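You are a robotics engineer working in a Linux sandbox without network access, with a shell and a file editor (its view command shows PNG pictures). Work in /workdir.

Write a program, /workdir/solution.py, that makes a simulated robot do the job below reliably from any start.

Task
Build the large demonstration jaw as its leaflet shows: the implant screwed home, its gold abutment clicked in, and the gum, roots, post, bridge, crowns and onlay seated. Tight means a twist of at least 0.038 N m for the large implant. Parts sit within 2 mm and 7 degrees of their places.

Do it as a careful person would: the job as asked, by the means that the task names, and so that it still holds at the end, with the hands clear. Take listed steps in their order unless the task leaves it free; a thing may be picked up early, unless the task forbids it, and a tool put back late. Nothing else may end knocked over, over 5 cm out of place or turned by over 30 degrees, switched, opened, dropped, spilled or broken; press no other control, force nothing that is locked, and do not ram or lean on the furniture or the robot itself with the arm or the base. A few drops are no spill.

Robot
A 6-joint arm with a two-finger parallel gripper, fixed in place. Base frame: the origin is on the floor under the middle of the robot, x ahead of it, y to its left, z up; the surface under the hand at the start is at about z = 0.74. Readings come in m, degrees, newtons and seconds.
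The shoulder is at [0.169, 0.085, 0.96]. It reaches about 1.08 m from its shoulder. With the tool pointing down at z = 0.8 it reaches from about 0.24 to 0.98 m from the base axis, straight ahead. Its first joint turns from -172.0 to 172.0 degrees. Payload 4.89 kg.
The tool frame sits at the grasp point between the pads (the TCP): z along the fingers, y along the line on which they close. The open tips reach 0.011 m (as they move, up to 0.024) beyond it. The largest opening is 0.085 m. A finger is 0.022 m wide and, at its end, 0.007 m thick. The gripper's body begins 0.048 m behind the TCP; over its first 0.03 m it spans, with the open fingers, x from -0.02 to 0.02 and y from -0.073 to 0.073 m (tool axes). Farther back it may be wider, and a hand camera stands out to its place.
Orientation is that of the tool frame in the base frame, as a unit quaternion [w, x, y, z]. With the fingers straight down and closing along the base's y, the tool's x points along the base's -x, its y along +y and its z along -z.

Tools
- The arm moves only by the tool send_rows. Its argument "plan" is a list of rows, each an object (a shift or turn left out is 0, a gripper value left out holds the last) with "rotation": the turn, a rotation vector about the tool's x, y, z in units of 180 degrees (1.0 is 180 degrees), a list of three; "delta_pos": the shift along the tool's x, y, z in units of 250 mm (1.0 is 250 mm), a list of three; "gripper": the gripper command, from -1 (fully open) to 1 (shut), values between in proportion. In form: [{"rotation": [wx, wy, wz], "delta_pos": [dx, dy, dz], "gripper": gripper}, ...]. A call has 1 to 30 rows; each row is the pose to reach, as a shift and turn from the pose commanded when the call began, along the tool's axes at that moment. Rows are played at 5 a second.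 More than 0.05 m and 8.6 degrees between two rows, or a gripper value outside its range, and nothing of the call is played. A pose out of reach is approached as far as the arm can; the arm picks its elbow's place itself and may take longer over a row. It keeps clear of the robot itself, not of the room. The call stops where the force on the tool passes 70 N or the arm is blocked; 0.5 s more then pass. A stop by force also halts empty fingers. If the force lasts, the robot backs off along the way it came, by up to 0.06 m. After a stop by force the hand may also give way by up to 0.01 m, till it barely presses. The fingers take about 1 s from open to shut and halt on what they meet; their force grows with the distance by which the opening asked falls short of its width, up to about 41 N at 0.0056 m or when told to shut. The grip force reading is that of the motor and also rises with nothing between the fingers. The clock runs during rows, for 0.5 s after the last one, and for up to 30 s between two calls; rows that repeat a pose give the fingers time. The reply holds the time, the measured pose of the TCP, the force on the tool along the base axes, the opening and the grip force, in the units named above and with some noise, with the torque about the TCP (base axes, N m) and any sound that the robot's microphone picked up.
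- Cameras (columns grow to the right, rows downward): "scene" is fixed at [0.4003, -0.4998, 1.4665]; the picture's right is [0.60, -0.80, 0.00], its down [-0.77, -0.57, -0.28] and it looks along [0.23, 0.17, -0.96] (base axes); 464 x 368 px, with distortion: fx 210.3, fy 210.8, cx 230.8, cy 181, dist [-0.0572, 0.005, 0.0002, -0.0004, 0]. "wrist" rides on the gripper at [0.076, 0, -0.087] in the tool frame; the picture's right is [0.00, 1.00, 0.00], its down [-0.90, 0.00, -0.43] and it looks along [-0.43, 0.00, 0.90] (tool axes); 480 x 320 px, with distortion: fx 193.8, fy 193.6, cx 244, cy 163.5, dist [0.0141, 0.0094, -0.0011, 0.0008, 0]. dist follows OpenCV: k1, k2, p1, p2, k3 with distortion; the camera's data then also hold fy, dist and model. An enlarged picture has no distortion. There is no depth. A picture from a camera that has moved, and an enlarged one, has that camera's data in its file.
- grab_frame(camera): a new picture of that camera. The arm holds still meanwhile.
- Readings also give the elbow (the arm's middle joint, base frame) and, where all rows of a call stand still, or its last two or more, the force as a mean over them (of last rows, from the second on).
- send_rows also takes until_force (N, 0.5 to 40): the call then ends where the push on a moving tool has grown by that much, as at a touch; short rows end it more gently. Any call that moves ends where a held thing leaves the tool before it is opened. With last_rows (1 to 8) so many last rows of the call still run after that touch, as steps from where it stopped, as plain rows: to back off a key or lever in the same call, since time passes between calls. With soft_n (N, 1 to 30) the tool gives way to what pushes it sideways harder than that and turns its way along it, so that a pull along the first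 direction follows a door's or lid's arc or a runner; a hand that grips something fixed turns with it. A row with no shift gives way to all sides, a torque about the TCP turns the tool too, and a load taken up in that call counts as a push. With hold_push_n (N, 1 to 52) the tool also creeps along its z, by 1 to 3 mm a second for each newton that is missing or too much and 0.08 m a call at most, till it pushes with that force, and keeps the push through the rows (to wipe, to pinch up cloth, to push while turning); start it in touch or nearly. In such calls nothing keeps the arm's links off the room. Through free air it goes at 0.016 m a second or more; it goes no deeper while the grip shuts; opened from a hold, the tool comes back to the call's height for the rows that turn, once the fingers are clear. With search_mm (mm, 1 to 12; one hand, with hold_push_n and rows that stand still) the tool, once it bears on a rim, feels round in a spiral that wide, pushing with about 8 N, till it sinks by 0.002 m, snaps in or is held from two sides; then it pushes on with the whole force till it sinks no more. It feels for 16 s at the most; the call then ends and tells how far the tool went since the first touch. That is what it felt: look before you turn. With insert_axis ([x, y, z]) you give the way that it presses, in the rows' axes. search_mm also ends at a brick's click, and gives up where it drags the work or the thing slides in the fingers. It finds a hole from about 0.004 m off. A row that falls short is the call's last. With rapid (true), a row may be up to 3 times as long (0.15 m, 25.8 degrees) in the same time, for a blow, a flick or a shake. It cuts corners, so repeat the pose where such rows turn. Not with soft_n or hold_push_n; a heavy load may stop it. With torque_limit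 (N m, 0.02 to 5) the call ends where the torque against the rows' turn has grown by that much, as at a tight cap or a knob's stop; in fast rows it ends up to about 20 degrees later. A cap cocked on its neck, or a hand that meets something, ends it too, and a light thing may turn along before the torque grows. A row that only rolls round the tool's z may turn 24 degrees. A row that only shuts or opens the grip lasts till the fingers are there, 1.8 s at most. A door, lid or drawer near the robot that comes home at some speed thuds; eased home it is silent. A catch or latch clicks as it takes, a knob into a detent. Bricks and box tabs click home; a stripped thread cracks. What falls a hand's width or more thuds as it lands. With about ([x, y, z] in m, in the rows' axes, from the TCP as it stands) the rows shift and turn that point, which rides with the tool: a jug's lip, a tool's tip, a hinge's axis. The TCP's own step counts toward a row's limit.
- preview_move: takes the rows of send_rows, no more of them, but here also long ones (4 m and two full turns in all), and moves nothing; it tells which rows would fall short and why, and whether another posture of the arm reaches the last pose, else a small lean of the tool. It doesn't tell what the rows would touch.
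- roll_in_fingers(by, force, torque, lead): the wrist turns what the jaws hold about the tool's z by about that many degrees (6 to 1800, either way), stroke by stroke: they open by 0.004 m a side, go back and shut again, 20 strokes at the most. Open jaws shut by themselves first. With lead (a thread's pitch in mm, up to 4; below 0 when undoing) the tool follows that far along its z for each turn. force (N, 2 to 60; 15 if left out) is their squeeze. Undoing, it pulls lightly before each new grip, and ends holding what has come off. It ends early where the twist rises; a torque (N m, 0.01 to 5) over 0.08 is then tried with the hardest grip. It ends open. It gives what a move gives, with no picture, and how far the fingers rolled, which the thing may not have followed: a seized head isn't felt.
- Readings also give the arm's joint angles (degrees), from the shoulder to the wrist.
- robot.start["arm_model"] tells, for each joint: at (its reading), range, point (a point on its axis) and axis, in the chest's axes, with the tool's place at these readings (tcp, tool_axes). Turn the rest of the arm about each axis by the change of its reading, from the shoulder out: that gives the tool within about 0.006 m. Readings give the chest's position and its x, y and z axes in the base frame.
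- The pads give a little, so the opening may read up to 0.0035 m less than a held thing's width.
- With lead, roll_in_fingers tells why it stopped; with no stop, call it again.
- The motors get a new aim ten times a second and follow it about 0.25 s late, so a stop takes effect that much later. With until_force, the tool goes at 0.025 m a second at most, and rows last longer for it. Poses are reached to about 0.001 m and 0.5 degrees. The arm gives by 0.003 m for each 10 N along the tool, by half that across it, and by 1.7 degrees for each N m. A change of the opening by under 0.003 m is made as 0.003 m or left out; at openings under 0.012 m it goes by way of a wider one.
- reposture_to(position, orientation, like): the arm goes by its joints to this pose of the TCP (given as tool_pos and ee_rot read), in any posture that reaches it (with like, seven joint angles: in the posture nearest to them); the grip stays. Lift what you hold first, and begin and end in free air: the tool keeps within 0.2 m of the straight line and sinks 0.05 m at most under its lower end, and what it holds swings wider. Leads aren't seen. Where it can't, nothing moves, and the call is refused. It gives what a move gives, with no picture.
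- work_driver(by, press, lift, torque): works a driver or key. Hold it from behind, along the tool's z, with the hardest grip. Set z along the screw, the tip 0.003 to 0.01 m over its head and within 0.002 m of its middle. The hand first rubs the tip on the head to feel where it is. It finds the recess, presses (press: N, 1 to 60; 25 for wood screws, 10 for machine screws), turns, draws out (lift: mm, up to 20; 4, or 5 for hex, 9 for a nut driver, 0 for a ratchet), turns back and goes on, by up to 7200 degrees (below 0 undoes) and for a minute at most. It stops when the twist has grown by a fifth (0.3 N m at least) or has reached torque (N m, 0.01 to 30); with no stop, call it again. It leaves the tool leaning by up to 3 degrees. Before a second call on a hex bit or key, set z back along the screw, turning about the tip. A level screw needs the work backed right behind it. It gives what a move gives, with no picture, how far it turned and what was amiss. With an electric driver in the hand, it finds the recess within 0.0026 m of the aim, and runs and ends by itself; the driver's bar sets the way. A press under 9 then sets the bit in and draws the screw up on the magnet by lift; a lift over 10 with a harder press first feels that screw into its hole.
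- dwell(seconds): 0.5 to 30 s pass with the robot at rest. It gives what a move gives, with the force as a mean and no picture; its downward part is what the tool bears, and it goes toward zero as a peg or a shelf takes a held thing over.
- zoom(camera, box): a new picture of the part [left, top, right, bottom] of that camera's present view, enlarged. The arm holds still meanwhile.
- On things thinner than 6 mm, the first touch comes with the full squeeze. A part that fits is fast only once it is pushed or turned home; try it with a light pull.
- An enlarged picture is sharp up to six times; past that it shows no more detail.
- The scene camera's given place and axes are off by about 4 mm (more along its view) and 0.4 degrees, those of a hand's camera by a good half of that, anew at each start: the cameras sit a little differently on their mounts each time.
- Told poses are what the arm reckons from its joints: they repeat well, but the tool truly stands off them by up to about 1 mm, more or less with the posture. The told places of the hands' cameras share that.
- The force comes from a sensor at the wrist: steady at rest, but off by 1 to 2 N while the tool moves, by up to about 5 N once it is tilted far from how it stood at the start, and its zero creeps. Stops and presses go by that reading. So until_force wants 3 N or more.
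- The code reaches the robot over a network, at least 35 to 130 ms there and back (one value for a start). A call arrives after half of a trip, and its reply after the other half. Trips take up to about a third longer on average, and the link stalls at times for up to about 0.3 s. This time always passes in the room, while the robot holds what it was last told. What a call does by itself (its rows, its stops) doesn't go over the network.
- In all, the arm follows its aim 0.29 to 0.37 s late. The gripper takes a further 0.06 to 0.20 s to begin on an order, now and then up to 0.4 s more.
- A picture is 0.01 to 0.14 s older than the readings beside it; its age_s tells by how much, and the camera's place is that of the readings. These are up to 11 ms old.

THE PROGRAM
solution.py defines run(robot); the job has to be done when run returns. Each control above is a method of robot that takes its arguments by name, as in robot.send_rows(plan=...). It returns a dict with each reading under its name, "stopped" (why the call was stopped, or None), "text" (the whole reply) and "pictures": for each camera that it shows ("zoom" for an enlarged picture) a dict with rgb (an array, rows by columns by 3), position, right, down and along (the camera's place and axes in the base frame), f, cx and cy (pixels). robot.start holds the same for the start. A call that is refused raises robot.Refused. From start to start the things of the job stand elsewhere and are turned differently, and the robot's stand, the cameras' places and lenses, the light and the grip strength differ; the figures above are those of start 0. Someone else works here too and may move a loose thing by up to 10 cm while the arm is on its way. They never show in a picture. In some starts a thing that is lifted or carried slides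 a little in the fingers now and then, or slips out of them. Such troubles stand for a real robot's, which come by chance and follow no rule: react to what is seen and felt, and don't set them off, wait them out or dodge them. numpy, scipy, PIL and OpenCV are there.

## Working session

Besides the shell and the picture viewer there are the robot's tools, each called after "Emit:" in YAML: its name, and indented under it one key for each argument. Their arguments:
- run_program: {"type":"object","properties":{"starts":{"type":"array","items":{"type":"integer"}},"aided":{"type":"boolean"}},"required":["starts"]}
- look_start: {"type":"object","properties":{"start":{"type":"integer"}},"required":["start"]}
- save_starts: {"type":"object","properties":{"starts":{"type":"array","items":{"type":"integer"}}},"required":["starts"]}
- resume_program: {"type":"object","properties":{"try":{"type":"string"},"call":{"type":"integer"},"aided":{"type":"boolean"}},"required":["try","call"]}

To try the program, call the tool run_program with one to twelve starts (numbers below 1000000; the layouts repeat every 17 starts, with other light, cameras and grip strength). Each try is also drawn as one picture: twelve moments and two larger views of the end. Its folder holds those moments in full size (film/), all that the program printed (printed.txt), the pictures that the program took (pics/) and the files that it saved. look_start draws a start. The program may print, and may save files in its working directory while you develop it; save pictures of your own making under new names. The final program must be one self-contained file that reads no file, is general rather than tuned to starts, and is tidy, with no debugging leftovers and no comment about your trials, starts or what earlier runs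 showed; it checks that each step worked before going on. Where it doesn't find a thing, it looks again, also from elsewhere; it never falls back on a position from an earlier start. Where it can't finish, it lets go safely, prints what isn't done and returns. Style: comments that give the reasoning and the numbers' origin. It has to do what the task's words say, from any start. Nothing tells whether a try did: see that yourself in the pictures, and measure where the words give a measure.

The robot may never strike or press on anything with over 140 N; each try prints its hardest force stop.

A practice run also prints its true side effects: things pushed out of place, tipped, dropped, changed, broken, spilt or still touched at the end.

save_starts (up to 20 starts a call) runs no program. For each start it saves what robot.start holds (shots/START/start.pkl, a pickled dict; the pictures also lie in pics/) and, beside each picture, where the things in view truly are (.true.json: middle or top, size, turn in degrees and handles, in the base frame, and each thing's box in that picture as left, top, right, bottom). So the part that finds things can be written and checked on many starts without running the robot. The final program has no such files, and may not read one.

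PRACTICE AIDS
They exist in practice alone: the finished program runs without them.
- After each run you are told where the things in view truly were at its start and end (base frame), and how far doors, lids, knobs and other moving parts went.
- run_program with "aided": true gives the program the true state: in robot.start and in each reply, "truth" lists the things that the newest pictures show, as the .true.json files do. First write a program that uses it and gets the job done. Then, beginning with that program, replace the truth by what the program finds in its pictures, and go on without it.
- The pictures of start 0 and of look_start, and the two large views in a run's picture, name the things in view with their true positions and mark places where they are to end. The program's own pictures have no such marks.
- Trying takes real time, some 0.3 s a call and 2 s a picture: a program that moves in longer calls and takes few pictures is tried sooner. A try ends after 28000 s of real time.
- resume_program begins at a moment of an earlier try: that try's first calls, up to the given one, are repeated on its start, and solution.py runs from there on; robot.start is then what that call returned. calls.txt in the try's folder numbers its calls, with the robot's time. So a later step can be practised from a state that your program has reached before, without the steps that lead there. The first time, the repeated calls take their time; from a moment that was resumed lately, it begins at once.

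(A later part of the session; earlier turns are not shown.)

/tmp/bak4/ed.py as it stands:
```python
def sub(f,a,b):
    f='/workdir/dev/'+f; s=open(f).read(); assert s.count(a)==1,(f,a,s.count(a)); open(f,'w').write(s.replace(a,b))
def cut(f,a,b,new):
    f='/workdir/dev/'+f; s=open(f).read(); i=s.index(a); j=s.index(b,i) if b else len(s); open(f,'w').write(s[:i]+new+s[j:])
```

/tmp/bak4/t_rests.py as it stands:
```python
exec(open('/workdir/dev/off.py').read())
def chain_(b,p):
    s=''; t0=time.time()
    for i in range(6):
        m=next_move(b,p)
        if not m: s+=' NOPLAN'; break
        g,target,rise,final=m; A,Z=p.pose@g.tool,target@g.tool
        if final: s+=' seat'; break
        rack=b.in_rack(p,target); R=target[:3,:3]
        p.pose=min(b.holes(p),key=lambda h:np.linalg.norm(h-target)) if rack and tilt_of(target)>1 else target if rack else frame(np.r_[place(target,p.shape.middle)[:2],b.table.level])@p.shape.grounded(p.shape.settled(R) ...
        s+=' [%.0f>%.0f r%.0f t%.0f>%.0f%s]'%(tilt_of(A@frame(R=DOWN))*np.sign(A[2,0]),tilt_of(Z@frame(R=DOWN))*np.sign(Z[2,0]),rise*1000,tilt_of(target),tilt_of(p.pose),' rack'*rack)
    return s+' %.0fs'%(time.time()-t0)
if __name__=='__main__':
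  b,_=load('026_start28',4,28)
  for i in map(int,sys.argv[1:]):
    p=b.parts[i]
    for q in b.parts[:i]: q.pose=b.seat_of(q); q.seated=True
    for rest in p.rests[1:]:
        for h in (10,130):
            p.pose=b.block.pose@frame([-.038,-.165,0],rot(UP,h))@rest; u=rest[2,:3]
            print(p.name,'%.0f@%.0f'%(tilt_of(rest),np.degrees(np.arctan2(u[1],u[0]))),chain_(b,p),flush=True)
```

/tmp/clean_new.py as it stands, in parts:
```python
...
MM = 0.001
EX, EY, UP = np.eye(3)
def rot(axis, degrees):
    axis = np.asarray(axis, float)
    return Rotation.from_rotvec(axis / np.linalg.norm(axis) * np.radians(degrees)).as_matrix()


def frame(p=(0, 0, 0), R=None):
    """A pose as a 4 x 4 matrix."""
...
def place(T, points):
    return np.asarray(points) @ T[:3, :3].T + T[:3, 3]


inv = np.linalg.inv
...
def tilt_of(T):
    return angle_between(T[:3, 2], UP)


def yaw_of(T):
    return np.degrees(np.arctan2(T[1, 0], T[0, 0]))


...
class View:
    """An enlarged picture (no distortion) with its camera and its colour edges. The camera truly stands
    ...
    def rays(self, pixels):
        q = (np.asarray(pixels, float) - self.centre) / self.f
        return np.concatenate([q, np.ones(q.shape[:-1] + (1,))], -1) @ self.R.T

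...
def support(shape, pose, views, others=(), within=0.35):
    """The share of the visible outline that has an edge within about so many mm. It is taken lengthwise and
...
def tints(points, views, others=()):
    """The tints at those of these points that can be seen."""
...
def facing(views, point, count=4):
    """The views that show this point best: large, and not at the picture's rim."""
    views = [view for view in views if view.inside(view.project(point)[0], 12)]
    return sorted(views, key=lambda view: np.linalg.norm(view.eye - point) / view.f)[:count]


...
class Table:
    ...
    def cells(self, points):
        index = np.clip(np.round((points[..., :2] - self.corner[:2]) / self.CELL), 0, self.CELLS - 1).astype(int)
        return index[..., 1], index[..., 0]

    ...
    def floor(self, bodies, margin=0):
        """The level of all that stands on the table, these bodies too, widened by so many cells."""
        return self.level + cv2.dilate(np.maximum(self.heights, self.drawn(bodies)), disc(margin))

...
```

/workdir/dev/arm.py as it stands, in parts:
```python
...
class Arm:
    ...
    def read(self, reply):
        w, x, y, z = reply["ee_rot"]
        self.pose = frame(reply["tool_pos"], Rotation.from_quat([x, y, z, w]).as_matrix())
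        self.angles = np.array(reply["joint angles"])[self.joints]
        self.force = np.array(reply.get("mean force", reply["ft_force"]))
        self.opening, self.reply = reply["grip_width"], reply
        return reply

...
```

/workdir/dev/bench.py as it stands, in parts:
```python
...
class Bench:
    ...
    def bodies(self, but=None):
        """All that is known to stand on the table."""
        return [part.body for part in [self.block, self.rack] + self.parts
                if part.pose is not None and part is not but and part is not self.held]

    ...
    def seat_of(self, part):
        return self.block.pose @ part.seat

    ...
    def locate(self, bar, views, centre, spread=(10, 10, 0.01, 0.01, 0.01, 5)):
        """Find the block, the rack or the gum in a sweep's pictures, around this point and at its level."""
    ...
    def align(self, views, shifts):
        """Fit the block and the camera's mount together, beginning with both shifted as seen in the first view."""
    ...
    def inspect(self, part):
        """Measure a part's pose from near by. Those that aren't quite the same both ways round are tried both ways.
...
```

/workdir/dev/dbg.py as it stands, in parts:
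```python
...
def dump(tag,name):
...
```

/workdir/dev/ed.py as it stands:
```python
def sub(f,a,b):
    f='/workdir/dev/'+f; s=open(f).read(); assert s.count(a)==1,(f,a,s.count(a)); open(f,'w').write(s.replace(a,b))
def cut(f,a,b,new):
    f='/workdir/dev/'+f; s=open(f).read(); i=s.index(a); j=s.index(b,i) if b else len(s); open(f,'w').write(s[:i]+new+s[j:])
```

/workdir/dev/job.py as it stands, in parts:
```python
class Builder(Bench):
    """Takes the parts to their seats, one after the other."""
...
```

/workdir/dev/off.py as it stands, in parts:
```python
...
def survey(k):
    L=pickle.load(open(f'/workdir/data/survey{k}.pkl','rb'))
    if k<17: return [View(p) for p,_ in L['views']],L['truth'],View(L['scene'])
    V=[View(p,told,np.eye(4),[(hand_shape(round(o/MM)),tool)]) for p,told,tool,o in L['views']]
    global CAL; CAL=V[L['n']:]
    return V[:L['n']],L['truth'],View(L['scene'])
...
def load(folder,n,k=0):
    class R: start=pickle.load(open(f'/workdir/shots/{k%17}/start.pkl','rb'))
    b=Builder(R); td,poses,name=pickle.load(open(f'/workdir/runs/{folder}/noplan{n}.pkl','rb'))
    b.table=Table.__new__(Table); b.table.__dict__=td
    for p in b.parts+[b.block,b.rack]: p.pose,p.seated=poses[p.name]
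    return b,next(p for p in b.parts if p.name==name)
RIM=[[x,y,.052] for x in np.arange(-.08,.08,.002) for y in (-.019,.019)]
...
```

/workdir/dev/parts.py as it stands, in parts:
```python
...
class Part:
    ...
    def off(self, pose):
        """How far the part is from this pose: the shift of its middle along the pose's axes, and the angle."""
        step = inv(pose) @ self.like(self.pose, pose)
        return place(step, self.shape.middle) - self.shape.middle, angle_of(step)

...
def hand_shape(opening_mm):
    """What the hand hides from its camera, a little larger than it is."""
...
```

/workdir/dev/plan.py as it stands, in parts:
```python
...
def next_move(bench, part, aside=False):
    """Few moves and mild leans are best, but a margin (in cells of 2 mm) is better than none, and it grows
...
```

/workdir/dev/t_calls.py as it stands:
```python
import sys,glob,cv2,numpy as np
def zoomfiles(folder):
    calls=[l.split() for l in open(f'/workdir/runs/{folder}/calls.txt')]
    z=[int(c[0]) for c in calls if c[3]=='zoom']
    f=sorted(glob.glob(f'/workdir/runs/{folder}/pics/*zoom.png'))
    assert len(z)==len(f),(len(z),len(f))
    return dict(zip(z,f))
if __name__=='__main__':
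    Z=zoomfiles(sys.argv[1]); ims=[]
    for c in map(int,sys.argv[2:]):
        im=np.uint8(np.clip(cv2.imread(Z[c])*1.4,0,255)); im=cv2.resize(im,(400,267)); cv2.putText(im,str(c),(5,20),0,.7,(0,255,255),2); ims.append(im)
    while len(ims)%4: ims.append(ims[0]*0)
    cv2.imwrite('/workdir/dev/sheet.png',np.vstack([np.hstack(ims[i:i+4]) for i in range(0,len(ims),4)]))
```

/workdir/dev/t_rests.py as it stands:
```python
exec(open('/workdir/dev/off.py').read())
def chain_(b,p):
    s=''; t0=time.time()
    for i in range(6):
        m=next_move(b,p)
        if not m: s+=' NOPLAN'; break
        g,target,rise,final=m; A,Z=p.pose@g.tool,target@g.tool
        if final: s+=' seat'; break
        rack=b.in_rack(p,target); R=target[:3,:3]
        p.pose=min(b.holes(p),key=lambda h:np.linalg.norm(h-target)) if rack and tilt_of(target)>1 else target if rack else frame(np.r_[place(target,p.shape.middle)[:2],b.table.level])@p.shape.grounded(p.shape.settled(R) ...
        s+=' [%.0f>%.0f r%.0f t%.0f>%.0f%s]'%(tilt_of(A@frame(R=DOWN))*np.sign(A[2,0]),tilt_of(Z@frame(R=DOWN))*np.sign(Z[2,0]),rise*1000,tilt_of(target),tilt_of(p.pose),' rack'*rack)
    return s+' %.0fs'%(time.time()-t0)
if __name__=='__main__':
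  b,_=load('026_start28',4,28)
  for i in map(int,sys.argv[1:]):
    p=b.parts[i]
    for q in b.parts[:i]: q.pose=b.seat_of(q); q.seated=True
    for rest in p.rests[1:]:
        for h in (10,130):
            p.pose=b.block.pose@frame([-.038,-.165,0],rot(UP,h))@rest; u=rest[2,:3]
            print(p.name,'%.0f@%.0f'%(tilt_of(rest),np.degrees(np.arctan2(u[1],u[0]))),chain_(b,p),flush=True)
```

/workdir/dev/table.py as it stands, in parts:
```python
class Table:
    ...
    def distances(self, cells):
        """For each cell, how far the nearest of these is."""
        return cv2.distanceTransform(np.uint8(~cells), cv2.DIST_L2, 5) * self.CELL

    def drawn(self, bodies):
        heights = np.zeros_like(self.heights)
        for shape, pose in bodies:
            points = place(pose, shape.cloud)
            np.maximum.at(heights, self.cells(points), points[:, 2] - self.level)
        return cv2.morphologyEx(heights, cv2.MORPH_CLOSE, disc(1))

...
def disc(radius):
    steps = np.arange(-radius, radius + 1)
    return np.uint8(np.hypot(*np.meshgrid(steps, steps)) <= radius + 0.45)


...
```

View /workdir/dev/sheet.png

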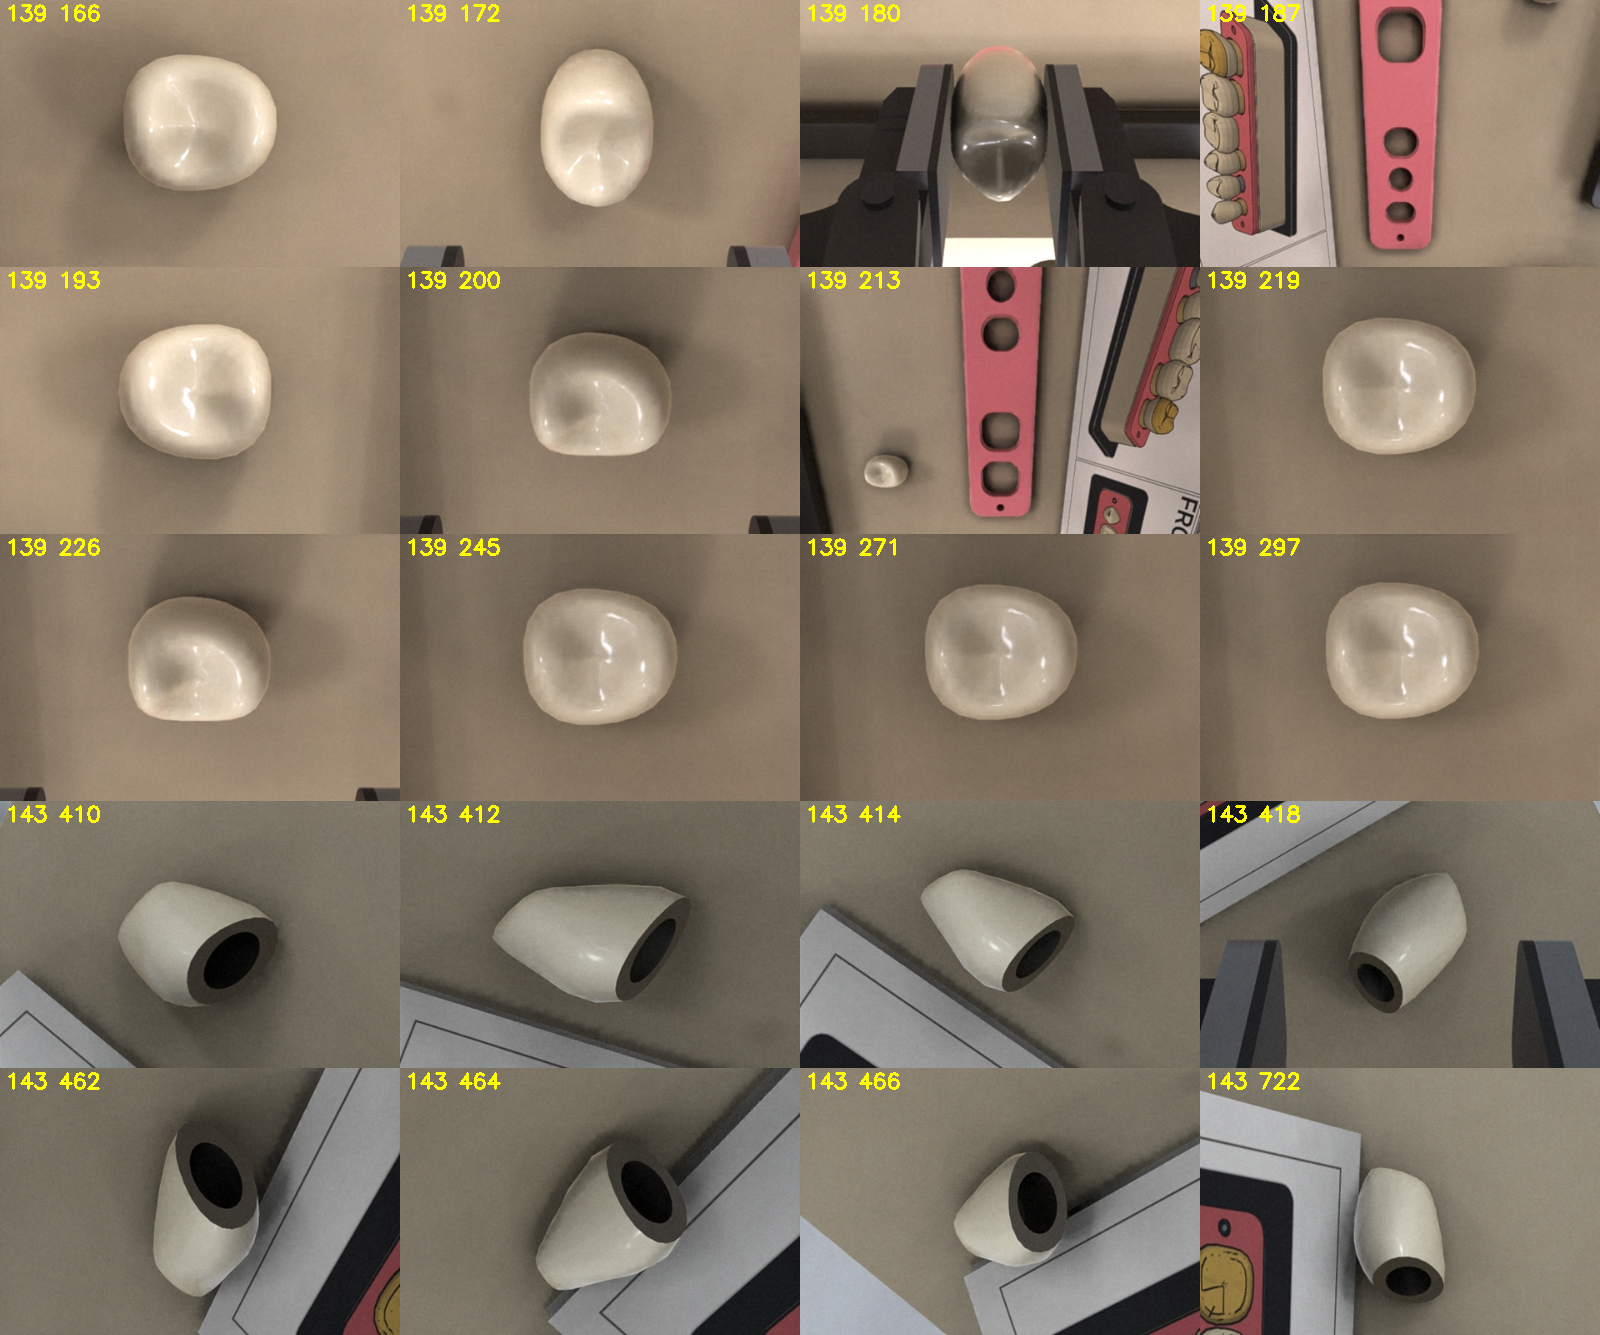

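```bash
cd /workdir; cat dev/table.py; sed -n 126,160p dev/parts.py
```

```text
class Table:
    """A height map of the table around the block. It holds what is no piece of the kit; those are drawn in from
    their shapes when needed."""
    CELL, CELLS = 0.002, 620

    def __init__(self, views, block):
        """Where a camera sees the bare table, all along that ray is free. The table is known by its tint, the
        commonest around the block."""
        self.views, self.middle, self.level = views, block[:3, 3], block[2, 3]
        self.corner = block[:3, 3] - np.array([1, 1, 0]) * self.CELL * self.CELLS / 2
        middle = slice(self.CELLS // 2 - 100, self.CELLS // 2 + 100)
        tints = np.vstack([self.redraw(view, view.tint)[middle, middle].reshape(-1, 2) for view in views])
        tint = np.median(tints[tints.any(1)], 0)
        self.masks = [plain(view, tint) for view in views]
        self.bare = self.seen_free(0)
        self.card = sum(self.redraw(view, np.uint8(view.tint[..., 0] - tint[0] < -0.8)) for view in views) > 0

        # The top is the hull of the bare cells, and goes on behind the farthest ones. Around it is free air.
        seen, away = np.argwhere(self.bare)[:, ::-1], away_from_robot(block)[:2, 1]
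        depth = (seen - self.CELLS / 2) @ away * self.CELL
        far = seen[depth >= min(0.15, depth.max())]
        top, behind = np.zeros((2, self.CELLS, self.CELLS), np.uint8)
        cv2.fillConvexPoly(top, cv2.convexHull(seen), 1)
        cv2.fillConvexPoly(behind, cv2.convexHull(np.vstack([far, far + (away * self.CELLS).astype(int)])), 1)
        self.top = cv2.erode(top, disc(3)) > 0
        taken = (self.top | (cv2.erode(behind, disc(6)) > 0)) & ~self.bare
        self.heights = np.zeros(taken.shape, np.float32)
        for height in np.r_[0:0.1:0.005, 0.1:0.28:0.01]:
            taken &= ~self.seen_free(height)
            self.heights[taken] = height + 0.005
        # What wasn't seen free is no higher than the label feeder (75 mm), or than the leaflet, which leans back.
        self.heights = np.minimum(self.heights, np.maximum(0.08, 0.02 + 2.5 * self.distances(self.bare)))
        # The feeder's label juts out over bare table at that height. It shows by hiding the table from all sides.
        sure = cv2.erode(np.uint8(self.bare), disc(2))
        hiding = sum(self.redraw(view, cv2.warpPerspective(sure, self.to_pixels(view), tuple(view.size)), 0.075)
                     for view in views)
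        jutting = np.uint8(self.bare & (hiding > 0) & ~self.seen_free(0.075))
        self.heights[cv2.dilate(cv2.erode(jutting, disc(4)), disc(6)) > 0] = 0.08

    def cells(self, points):
        index = np.clip(np.round((points[..., :2] - self.corner[:2]) / self.CELL), 0, self.CELLS - 1).astype(int)
        return index[..., 1], index[..., 0]

    def to_pixels(self, view, height=0.0):
        """The homography from the cells, at this height, into the view."""
        K = np.array([[view.f, 0, view.centre[0]], [0, view.f, view.centre[1]], [0, 0, 1]])
        return K @ view.R.T @ np.c_[self.CELL * EX, self.CELL * EY, self.corner + height * UP - view.eye]

    def redraw(self, view, image, height=0.0):
        """What the view's image shows at this height over each cell."""
        return cv2.warpPerspective(image, self.to_pixels(view, height), (self.CELLS,) * 2,
                                   flags=cv2.INTER_NEAREST | cv2.WARP_INVERSE_MAP)

    def seen_free(self, height):
        return sum(self.redraw(view, mask, height) for view, mask in zip(self.views, self.masks)) > 0

    def distances(self, cells):
        """For each cell, how far the nearest of these is."""
        return cv2.distanceTransform(np.uint8(~cells), cv2.DIST_L2, 5) * self.CELL

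    def drawn(self, bodies):
        heights = np.zeros_like(self.heights)
        for shape, pose in bodies:
            points = place(pose, shape.cloud)
            np.maximum.at(heights, self.cells(points), points[:, 2] - self.level)
        return cv2.morphologyEx(heights, cv2.MORPH_CLOSE, disc(1))

    def floor(self, bodies, margin=0):
        """The level of all that stands on the table, these bodies too, widened by so many cells."""
        return self.level + cv2.dilate(np.maximum(self.heights, self.drawn(bodies)), disc(margin))

    def gap(self, floor, points):
        """How far these points could sink before one meets that floor."""
        return (points[:, 2] - floor[self.cells(points)]).min()

    def large(self, bodies):
        """The cells of other things that are over 60 mm wide, as no loose part is."""
        clear = (self.heights == 0) | (self.distances(self.drawn(bodies) > 0) < 0.012)
        return self.distances(self.distances(clear) > 0.03) < 0.036

    def forget(self, bodies):
        """Take these bodies, with the halo that their edges leave, out of the map."""
        self.heights[(self.distances(self.drawn(bodies) > 0) < 0.014) & ~self.large(bodies)] = 0

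    def spots(self, bodies):
        """Where small things stand that aren't among these bodies, within 0.55 m of the block. Each view votes on what
        is 12 mm over a cell. Steep views count most, since a crown's side can have just the table's colour."""
        odd, votes = 0, 1e-3
        for view, mask in zip(self.views, self.masks):
            rays = view.rays(np.dstack(np.meshgrid(*map(np.arange, view.size))))
            weight = np.float32((rays[..., 2] ** 2 / (rays ** 2).sum(-1)) ** 3)
            for shape, pose in bodies:
                hull = cv2.convexHull(view.project(place(pose, shape.points))[0].astype(np.int32))
                cv2.polylines(cv2.fillConvexPoly(weight, hull, 0), [hull], True, 0, 9)
            odd = odd + self.redraw(view, weight * (1 - cv2.morphologyEx(mask, cv2.MORPH_OPEN, disc(6))), 0.012)
            votes = votes + self.redraw(view, weight, 0.012)
        odd = (cv2.GaussianBlur(odd / votes, (0, 0), 1) > 0.62) & self.top & ~self.large(bodies)
        spots = [(np.linalg.norm(spot - self.middle), spot) for spot in self.peaks(self.distances(~odd), 0.005, 0.012)]
        return [spot for far, spot in sorted(spots, key=first)[:20] if far < 0.55]

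    def peaks(self, size, least, gap):
        """The table's points where a map of distances peaks, the highest first, each outside the others' circles."""
        size, points = size.copy(), []
        while size.max() > least:
            row, column = np.unravel_index(size.argmax(), size.shape)
            points.append(self.corner + self.CELL * np.array([column, row, 0]))
            cv2.circle(size, (int(column), int(row)), int((size.max() + gap) / self.CELL), 0, -1)
        return points


def plain(view, tint):
    """The pixels that show the table of this tint, as large patches without an edge, or the flat blue card on it."""
    yellow, green = cv2.split(view.tint - tint)
    like = (yellow > -0.07) & (yellow < 0.12) & (np.abs(green) < 0.05)
    smooth = cv2.GaussianBlur(view.tensor[..., 2], (0, 0), 1) < 4 ** 2
    card = cv2.dilate(cv2.erode(np.uint8(yellow < -0.8), disc(2)), disc(10))
    # Opening the mask shuts the gaps in faint outlines.
    mask = cv2.morphologyEx(np.uint8(like & smooth) | card, cv2.MORPH_OPEN, disc(3))
    _, labels, stats, _ = cv2.connectedComponentsWithStats(mask, connectivity=4)
    return mask * (stats[labels, cv2.CC_STAT_AREA] > 2000)


def disc(radius):
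    steps = np.arange(-radius, radius + 1)
    return np.uint8(np.hypot(*np.meshgrid(steps, steps)) <= radius + 0.45)


def away_from_robot(block):
    """The block's frame, turned round if need be so that its y points away from the robot."""
    return block if block[:2, 1] @ block[:2, 3] > 0 else block @ frame(R=rot(UP, 180))
@lru_cache(None)
def hand_shape(opening_mm):
    """What the hand hides from its camera, a little larger than it is."""
    solids = []
    for x0, x1, y0, y1, z0, z1 in hand_boxes(opening_mm * MM, opening_mm * MM)[:4] / MM:
        for side in (1, -1):
            solids.append([ring(z, x1 + 0.7, (y1 - y0) / 2 + 1, 0.1) + [0, side * (y0 + y1) / 2, 0]
                           for z in (z0, z1 + 0.7)])
    return Shape(solids)


@lru_cache(None)
def hand_cloud(grip_mm, opening_mm):
    """Points on the faces of the hand's boxes: 3 mm apart on the fingers, 8 mm on the rest."""
    points = []
    for number, box in enumerate(hand_boxes(grip_mm * MM, opening_mm * MM)):
        ends = box.reshape(3, 2)
        steps = [np.linspace(a, b, int((b - a) / (0.003 if number < 2 else 0.008)) + 2) for a, b in ends]
        grid = np.stack(np.meshgrid(*steps), -1).reshape(-1, 3)
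        points.append(grid[np.isclose(grid[..., None], ends).any((1, 2))])
    return np.vstack([np.vstack(points) * [1, side, 1] for side in (1, -1)])
```

Emit:
save_starts:
  starts: [139,143]

```text
shots/139: start.pkl, pics/000_scene.true.json, pics/000_wrist.true.json
shots/143: start.pkl, pics/000_scene.true.json, pics/000_wrist.true.json
```

```bash
cd /workdir/dev; export OMP_NUM_THREADS=1 OPENBLAS_NUM_THREADS=1; cat > t_re.py <<'E'
exec(open('/workdir/dev/off.py').read())
import json,glob
from t_calls import zoomfiles
k=int(sys.argv[1]); folder=f'058_start{k}'; Z=zoomfiles(folder)
B,seated,sweeps={139:(frame([.494,-.52,.7405],rot(UP,-94)),1,[(124,159,(160,162,164),1)]),143:(frame([.576,-.44,.7405],rot(UP,-88)),9,[(374,409,(410,412,414),9),(426,461,(462,464,466),9)])}[k]
class R: start=pickle.load(open(f'/workdir/shots/{k}/start.pkl','rb'))
b=Builder(R)
def pic(c,mount=np.eye(4),o=85):
    f=Z[c]; d=json.load(open(f[:-4]+'.json')); d['rgb']=cv2.imread(f)[...,::-1].copy()
    v=View(d); tool=v.told@inv(b.eye.in_tool)
    return View(d,v.told,mount,[(hand_shape(o),tool)])
W=[pic(c) for c in sorted(Z) if 3<c<56]
b.block.pose=B
assert b.locate(b.block,W[:24],B[:3,3])
W=facing(W[:24],B[:3,3]+UP*.03)+W[24:28]
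b.align(W,[np.array([x,y,0])*MM for x,y in product((0,-5,5),repeat=2)])
b.align(W,[UP*(.7405-b.block.pose[2,3])]); print(b.block.pose[:3,3],b.eye.mount[:3,3]*1000)
b.white=np.median(tints(place(b.block.pose,RIM),W),0); mount=b.eye.mount
for p in b.parts[:seated]: p.pose,p.seated,p.fast=b.seat_of(p),True,True
for n,(lo,hi,close,i) in enumerate(sweeps):
    p=b.parts[i]
    V=[pic(c,mount) for c in sorted(Z) if lo<=c<=hi]
    b.table=True; b.sweep=lambda blk:V; p.pose=None
    b.survey()
    C=[pic(c,mount) for c in close]; b.close_views=lambda part:C
    b.inspect(p); print('tilt',tilt_of(p.pose),'yaw',yaw_of(p.pose),p.middle*1000,p.guessed,support(p.shape,p.pose,C))
    t=copy(b.table); t.views=t.masks=None
    pickle.dump((t.__dict__,{q.name:(q.pose,q.seated) for q in b.parts+[b.block,b.rack]},p.name),open(f'/workdir/runs/{folder}/noplan{n}.pkl','wb'))
    fl=b.table.floor(b.bodies())-b.table.level; r,c=b.table.cells(p.middle)
    im=cv2.applyColorMap(np.uint8(np.clip(fl[r-70:r+70,c-70:c+70]/.12,0,1)*255),cv2.COLORMAP_JET); im=cv2.resize(im,None,fx=4,fy=4,interpolation=0)[::-1]
    cv2.imwrite(f'/workdir/dev/map{k}_{n}.png',im)
    print((fl[r,c-10:c+50]*1000).round().astype(int))
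pickle.dump(dict(start=R.start,table=t.__dict__,white=b.white,mount=mount,poses={q.name:(q.pose,q.seated) for q in b.parts+[b.block,b.rack]}),open(f'/workdir/dev/state{k}.pkl','wb'))
E
(timeout 400 python t_re.py 139 > /tmp/a.txt 2>&1 &  timeout 400 python t_re.py 143 > /tmp/b.txt 2>&1; wait); cat /tmp/a.txt /tmp/b.txt; python -c "
import cv2,numpy as np
cv2.imwrite('sheet.png',np.hstack([cv2.imread(f) for f in ('map139_0.png','map143_0.png','map143_1.png')]))"; grep -o '"name": "demonstration jaw leaflet"[^}]*' ../shots/*/pics/*.true.json | head -3 | cut -c1-300
```

```text
[ 0.49 -0.52  0.74] [0.06 1.97 0.96]
tilt 0.46339481854018305 yaw -91.29841447874861 [ 670.98 -478.97  745.42] False 0.6458128962484599
[ 10  10  10  10  10  10  10  10  10  10  10  10  10  10   9   9   9   9   9   9   9   9   0   0   0   0   0   0   0   0   0   0   0  80  80  80  80  80  80  80  80  80  80  80  80  85  90  95 100
 105 110 115 120 125 130 135 140 145 150 155]
[ 0.58 -0.44  0.74] [-0.36 -1.61 -2.94]
tilt 116.67343119901935 yaw -146.80288649201586 [ 819.77 -654.83  747.37] False 0.6062778783981149
[  0   0   0   0  10  15  18  19  19  19  20  20  19  18  15   9   3  80  80  80  80  80  80  80  80  80  80  80  80  80  80  84  89  94  99 104 109 114 119 124 129 133 134 135 137 138 139 140 141
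 144 146 148 151 154 157 160 163 166 169 172]
tilt 117.53859528889424 yaw -148.00739544539218 [ 836.94 -663.46  747.44] False 0.6403068492350987
[  0   0   0   0   0  12  15  17  19  19  19  20  19  19  17  12   9   0   0   0  80  80  81  85  89  93  95  96  97  98  99 100 101 102 104 107 110 113 116 119 122 125 129 133 137 141 145 149 153
 157 161 165 169 173 177 181 185 190 195 199]
```

View /workdir/dev/sheet.png

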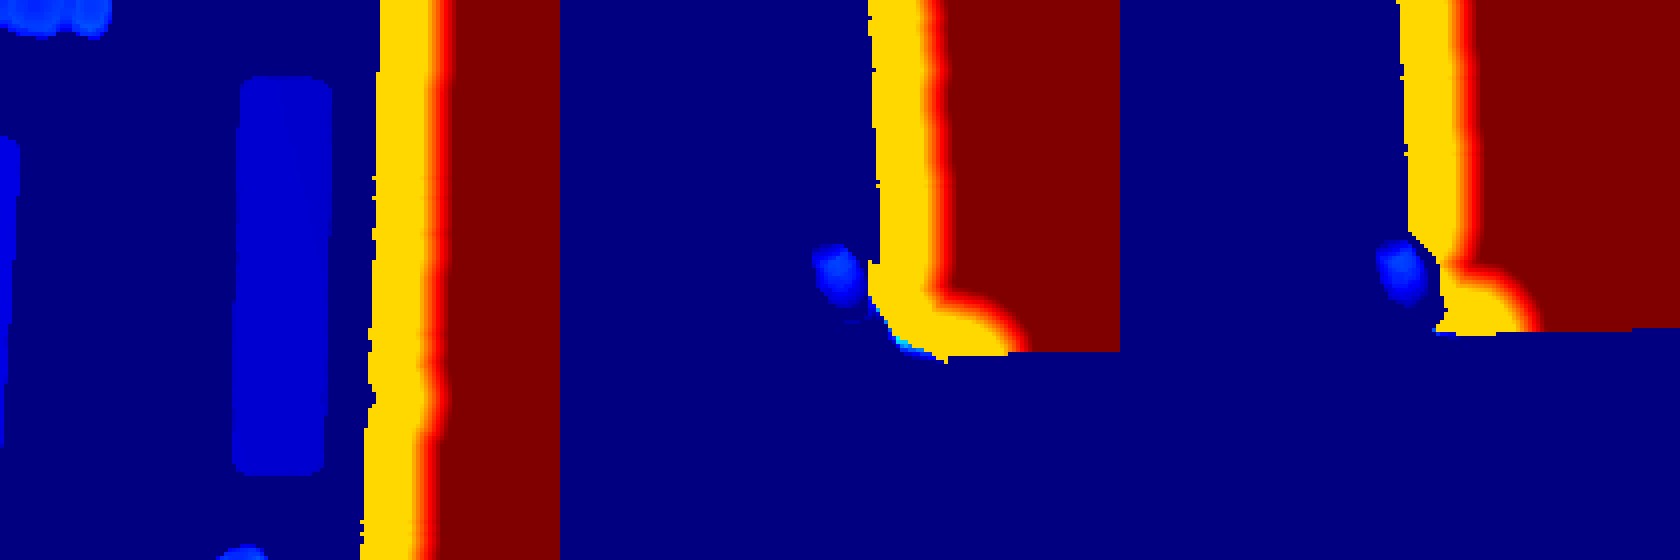

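```bash
cd /workdir/dev; export OMP_NUM_THREADS=1 OPENBLAS_NUM_THREADS=1; python - <<'E'
import pickle,glob
for f in sorted(glob.glob('/workdir/data/survey*.pkl'))[:6]:
    T=pickle.load(open(f,'rb'))['truth']
    for n in T:
        if 'leaflet' in n or 'feeder' in n: print(n,{k:v for k,v in T[n].items() if k not in('box','name')})
    print('block',T['demonstration jaw block']['centre'])
E
cat > t_leaf.py <<'E'
exec(open('/workdir/dev/off.py').read())
import json
from t_calls import zoomfiles
for k,cs in ((139,range(124,160)),(143,range(374,410))):
    Z=zoomfiles(f'058_start{k}'); V=[]
    for c in cs:
        if c in Z:
            d=json.load(open(Z[c][:-4]+'.json')); d['rgb']=cv2.imread(Z[c])[...,::-1].copy(); V.append(View(d))
    S=cv2.SIFT_create(1500); F=[S.detectAndCompute(cv2.cvtColor(v.rgb,cv2.COLOR_RGB2GRAY),None) for v in V]; P=[]
    for i in range(len(V)):
        for j in range(i):
            if not .05<np.linalg.norm(V[i].eye-V[j].eye)<.3 or F[i][1] is None or F[j][1] is None or len(F[j][1])<2: continue
            for m,n in cv2.BFMatcher().knnMatch(F[i][1],F[j][1],k=2):
                if m.distance<.65*n.distance:
                    a=V[i].rays(np.array(F[i][0][m.queryIdx].pt)); c=V[j].rays(np.array(F[j][0][m.trainIdx].pt))
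                    t,res,_,_=np.linalg.lstsq(np.c_[a,-c],V[j].eye-V[i].eye,rcond=None)
                    if len(res) and res[0]<.002**2 and t.min()>0: P.append(V[i].eye+a*t[0])
    P=np.array(P); x0={139:.70,143:.83}[k]; P=P[(P[:,0]>x0)&(P[:,1]<-.28)&(P[:,2]>.745)]
    for _ in range(6):
        A=np.c_[P[:,:2],np.ones(len(P))]; w=np.linalg.lstsq(A,P[:,2]-.7405,rcond=None)[0]; r=A@w-P[:,2]+.7405; P=P[np.abs(r)<max(2*r.std(),.003)]
    y={139:-.479,143:-.655}[k]; print(k,len(P),w,'foot x',-(w[1]*y+w[2])/w[0],'sd',r.std(),P[:,2].max())
E
python t_leaf.py
```

```text
demonstration jaw leaflet {'centre': [0.865, -0.522, 0.873], 'size': [0.42, 0.193, 0.265], 'yaw': -89.0, 'tilt': 0, 'foot_top_z': [0.74, 1.005]}
label feeder {'centre': [0.656, -0.245, 0.777], 'size': [0.12, 0.118, 0.075], 'yaw': -90.0, 'tilt': 0, 'foot_top_z': [0.74, 0.815]}
block [0.522, -0.601, 0.769]
label feeder {'centre': [0.756, -0.095, 0.777], 'size': [0.12, 0.118, 0.075], 'yaw': -90.0, 'tilt': 0, 'foot_top_z': [0.74, 0.815]}
demonstration jaw leaflet {'centre': [0.98, -0.401, 0.873], 'size': [0.42, 0.193, 0.265], 'yaw': -81.0, 'tilt': 0, 'foot_top_z': [0.74, 1.005]}
block [0.622, -0.376, 0.769]
demonstration jaw leaflet {'centre': [0.977, -0.425, 0.873], 'size': [0.42, 0.193, 0.265], 'yaw': -77.0, 'tilt': 0, 'foot_top_z': [0.74, 1.005]}
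label feeder {'centre': [0.756, -0.145, 0.777], 'size': [0.12, 0.118, 0.075], 'yaw': -90.0, 'tilt': 0, 'foot_top_z': [0.74, 0.815]}
block [0.609, -0.464, 0.769]
label feeder {'centre': [0.706, -0.045, 0.777], 'size': [0.12, 0.118, 0.075], 'yaw': -90.0, 'tilt': 0, 'foot_top_z': [0.74, 0.815]}
demonstration jaw leaflet {'centre': [0.914, -0.352, 0.873], 'size': [0.42, 0.193, 0.265], 'yaw': -95.0, 'tilt': 0, 'foot_top_z': [0.74, 1.005]}
block [0.597, -0.416, 0.769]
label feeder {'centre': [0.656, -0.245, 0.777], 'size': [0.12, 0.118, 0.075], 'yaw': -90.0, 'tilt': 0, 'foot_top_z': [0.74, 0.815]}
demonstration jaw leaflet {'centre': [0.824, -0.553, 0.873], 'size': [0.42, 0.193, 0.265], 'yaw': -92.0, 'tilt': 0, 'foot_top_z': [0.74, 1.005]}
block [0.518, -0.554, 0.769]
demonstration jaw leaflet {'centre': [0.864, -0.378, 0.873], 'size': [0.42, 0.193, 0.265], 'yaw': -85.0, 'tilt': 0, 'foot_top_z': [0.74, 1.005]}
label feeder {'centre': [0.656, -0.145, 0.777], 'size': [0.12, 0.118, 0.075], 'yaw': -90.0, 'tilt': 0, 'foot_top_z': [0.74, 0.815]}
block [0.536, -0.466, 0.769]
139 22 [ 1.55 -0.05 -1.13] foot x 0.7128314593905053 sd 0.0009738219475747606 0.8036234723875312
143 9 [ 0.19  0.06 -0.11] foot x 0.7915715144459243 sd 0.0012560609374666863 0.7699802588992235
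```

```bash
cd /workdir/dev; export OMP_NUM_THREADS=1 OPENBLAS_NUM_THREADS=1; cat > /tmp/e.py <<'E'
exec(open('/workdir/dev/ed.py').read())
sub('table.py',"""        self.heights = np.zeros(taken.shape, np.float32)
""","""        self.heights = np.zeros(taken.shape, np.float32)
        # The leaflet rises by 265 mm in 193. Where room is short, anything over 60 mm wide is taken to slope so.
        wide = self.distances(self.distances(~taken) > 0.03) < 0.05
        self.slopes = np.where(wide, 0.006 + 1.5 * self.distances(self.bare), np.inf).astype(np.float32)
""")
sub('table.py',"""        return self.level + cv2.dilate(np.maximum(self.heights, self.drawn(bodies)), disc(margin))
""","""        heights = self.heights if margin else np.minimum(self.heights, self.slopes)
        return self.level + cv2.dilate(np.maximum(heights, self.drawn(bodies)), disc(margin))
""")
E
python /tmp/e.py
cat >> t_re.py <<'E'
E
(timeout 400 python t_re.py 139 > /tmp/a.txt 2>&1 &  timeout 400 python t_re.py 143 > /tmp/b.txt 2>&1; wait); cat /tmp/a.txt /tmp/b.txt
cat > t_b6.py <<'E'
exec(open('/workdir/dev/t_rests.py').read().split("if __name__")[0])
for a in sys.argv[1:]:
    f,n=a.split(':'); b,p=load(f,int(n),int(f.split('start')[1])); m=next_move(b,p)
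    if m: T=p.pose@m[0].tool; print('w %.1f open %.1f'%(m[0].width*1000,m[0].opening*1000),'line in part',m[0].tool[:3,1],'line',T[:3,1],'z',T[:3,2],'tcp in part',m[0].tool[:3,3]*1000)
    print(a,p.name,chain_(b,p),flush=True)
E
(timeout 300 python t_b6.py 058_start139:0 058_start143:1 > /tmp/a.txt 2>&1 &  timeout 300 python t_b6.py 058_start143:0 > /tmp/b.txt 2>&1; wait); cat /tmp/a.txt /tmp/b.txt
```

```text
[ 0.49 -0.52  0.74] [0.06 1.97 0.96]
tilt 0.46339481854018305 yaw -91.29841447874861 [ 670.98 -478.97  745.42] False 0.6458128962484599
[10 10 10 10 10 10 10 10 10 10 10 10 10 10  9  9  9  9  9  9  9  9  0  0  0  0  0  0  0  0  0  0  0  9 12 15 18 21 24 27 30 33 36 39 42 45 48 51 54 57 60 63 66 69 72 75 78 81 84 87]
[ 0.58 -0.44  0.74] [-0.36 -1.61 -2.94]
tilt 116.67343119901935 yaw -146.80288649201586 [ 819.77 -654.83  747.37] False 0.6062778783981149
[ 0  0  0  0 10 15 18 19 19 19 20 20 19 18 15  9  3 19 18 18 19 19 21 23 25 28 30 32 35 38 41 44 47 50 53 56 59 62 65 68 71 74 74 75 76 77 77 78 78 80 81 83 85 86 88 90 92 94 95 97]
tilt 117.53859528889424 yaw -148.00739544539218 [ 836.94 -663.46  747.44] False 0.6403068492350987
[  0   0   0   0   0  12  15  17  19  19  19  20  19  19  17  12   9   0   0   0  38  40  43  45  47  50  51  52  52  53  53  54  55  55  56  58  60  62  64  65  67  69  71  74  76  79  81  83  86
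  88  91  93  95  98 100 102 105 108 111 113]
w 45.2 open 58.2 line in part [0. 1. 0.] line [ 1.   -0.02 -0.01] z [-0.01 -0.   -1.  ] tcp in part [ 0.   -0.   23.55]
058_start139:0 gum  seat 0s
058_start143:1 pointed crown  NOPLAN 5s
w 22.1 open 38.5 line in part [ 0.84 -0.03  0.55] line [-0.45 -0.89 -0.  ] z [ 0.31 -0.15 -0.94] tcp in part [  8.88 -20.    -5.7 ]
058_start143:0 pointed crown  [20>20 r2 t117>118] [12>12 r0 t118>118] [-35>55 r0 t28>0] seat 49s
```

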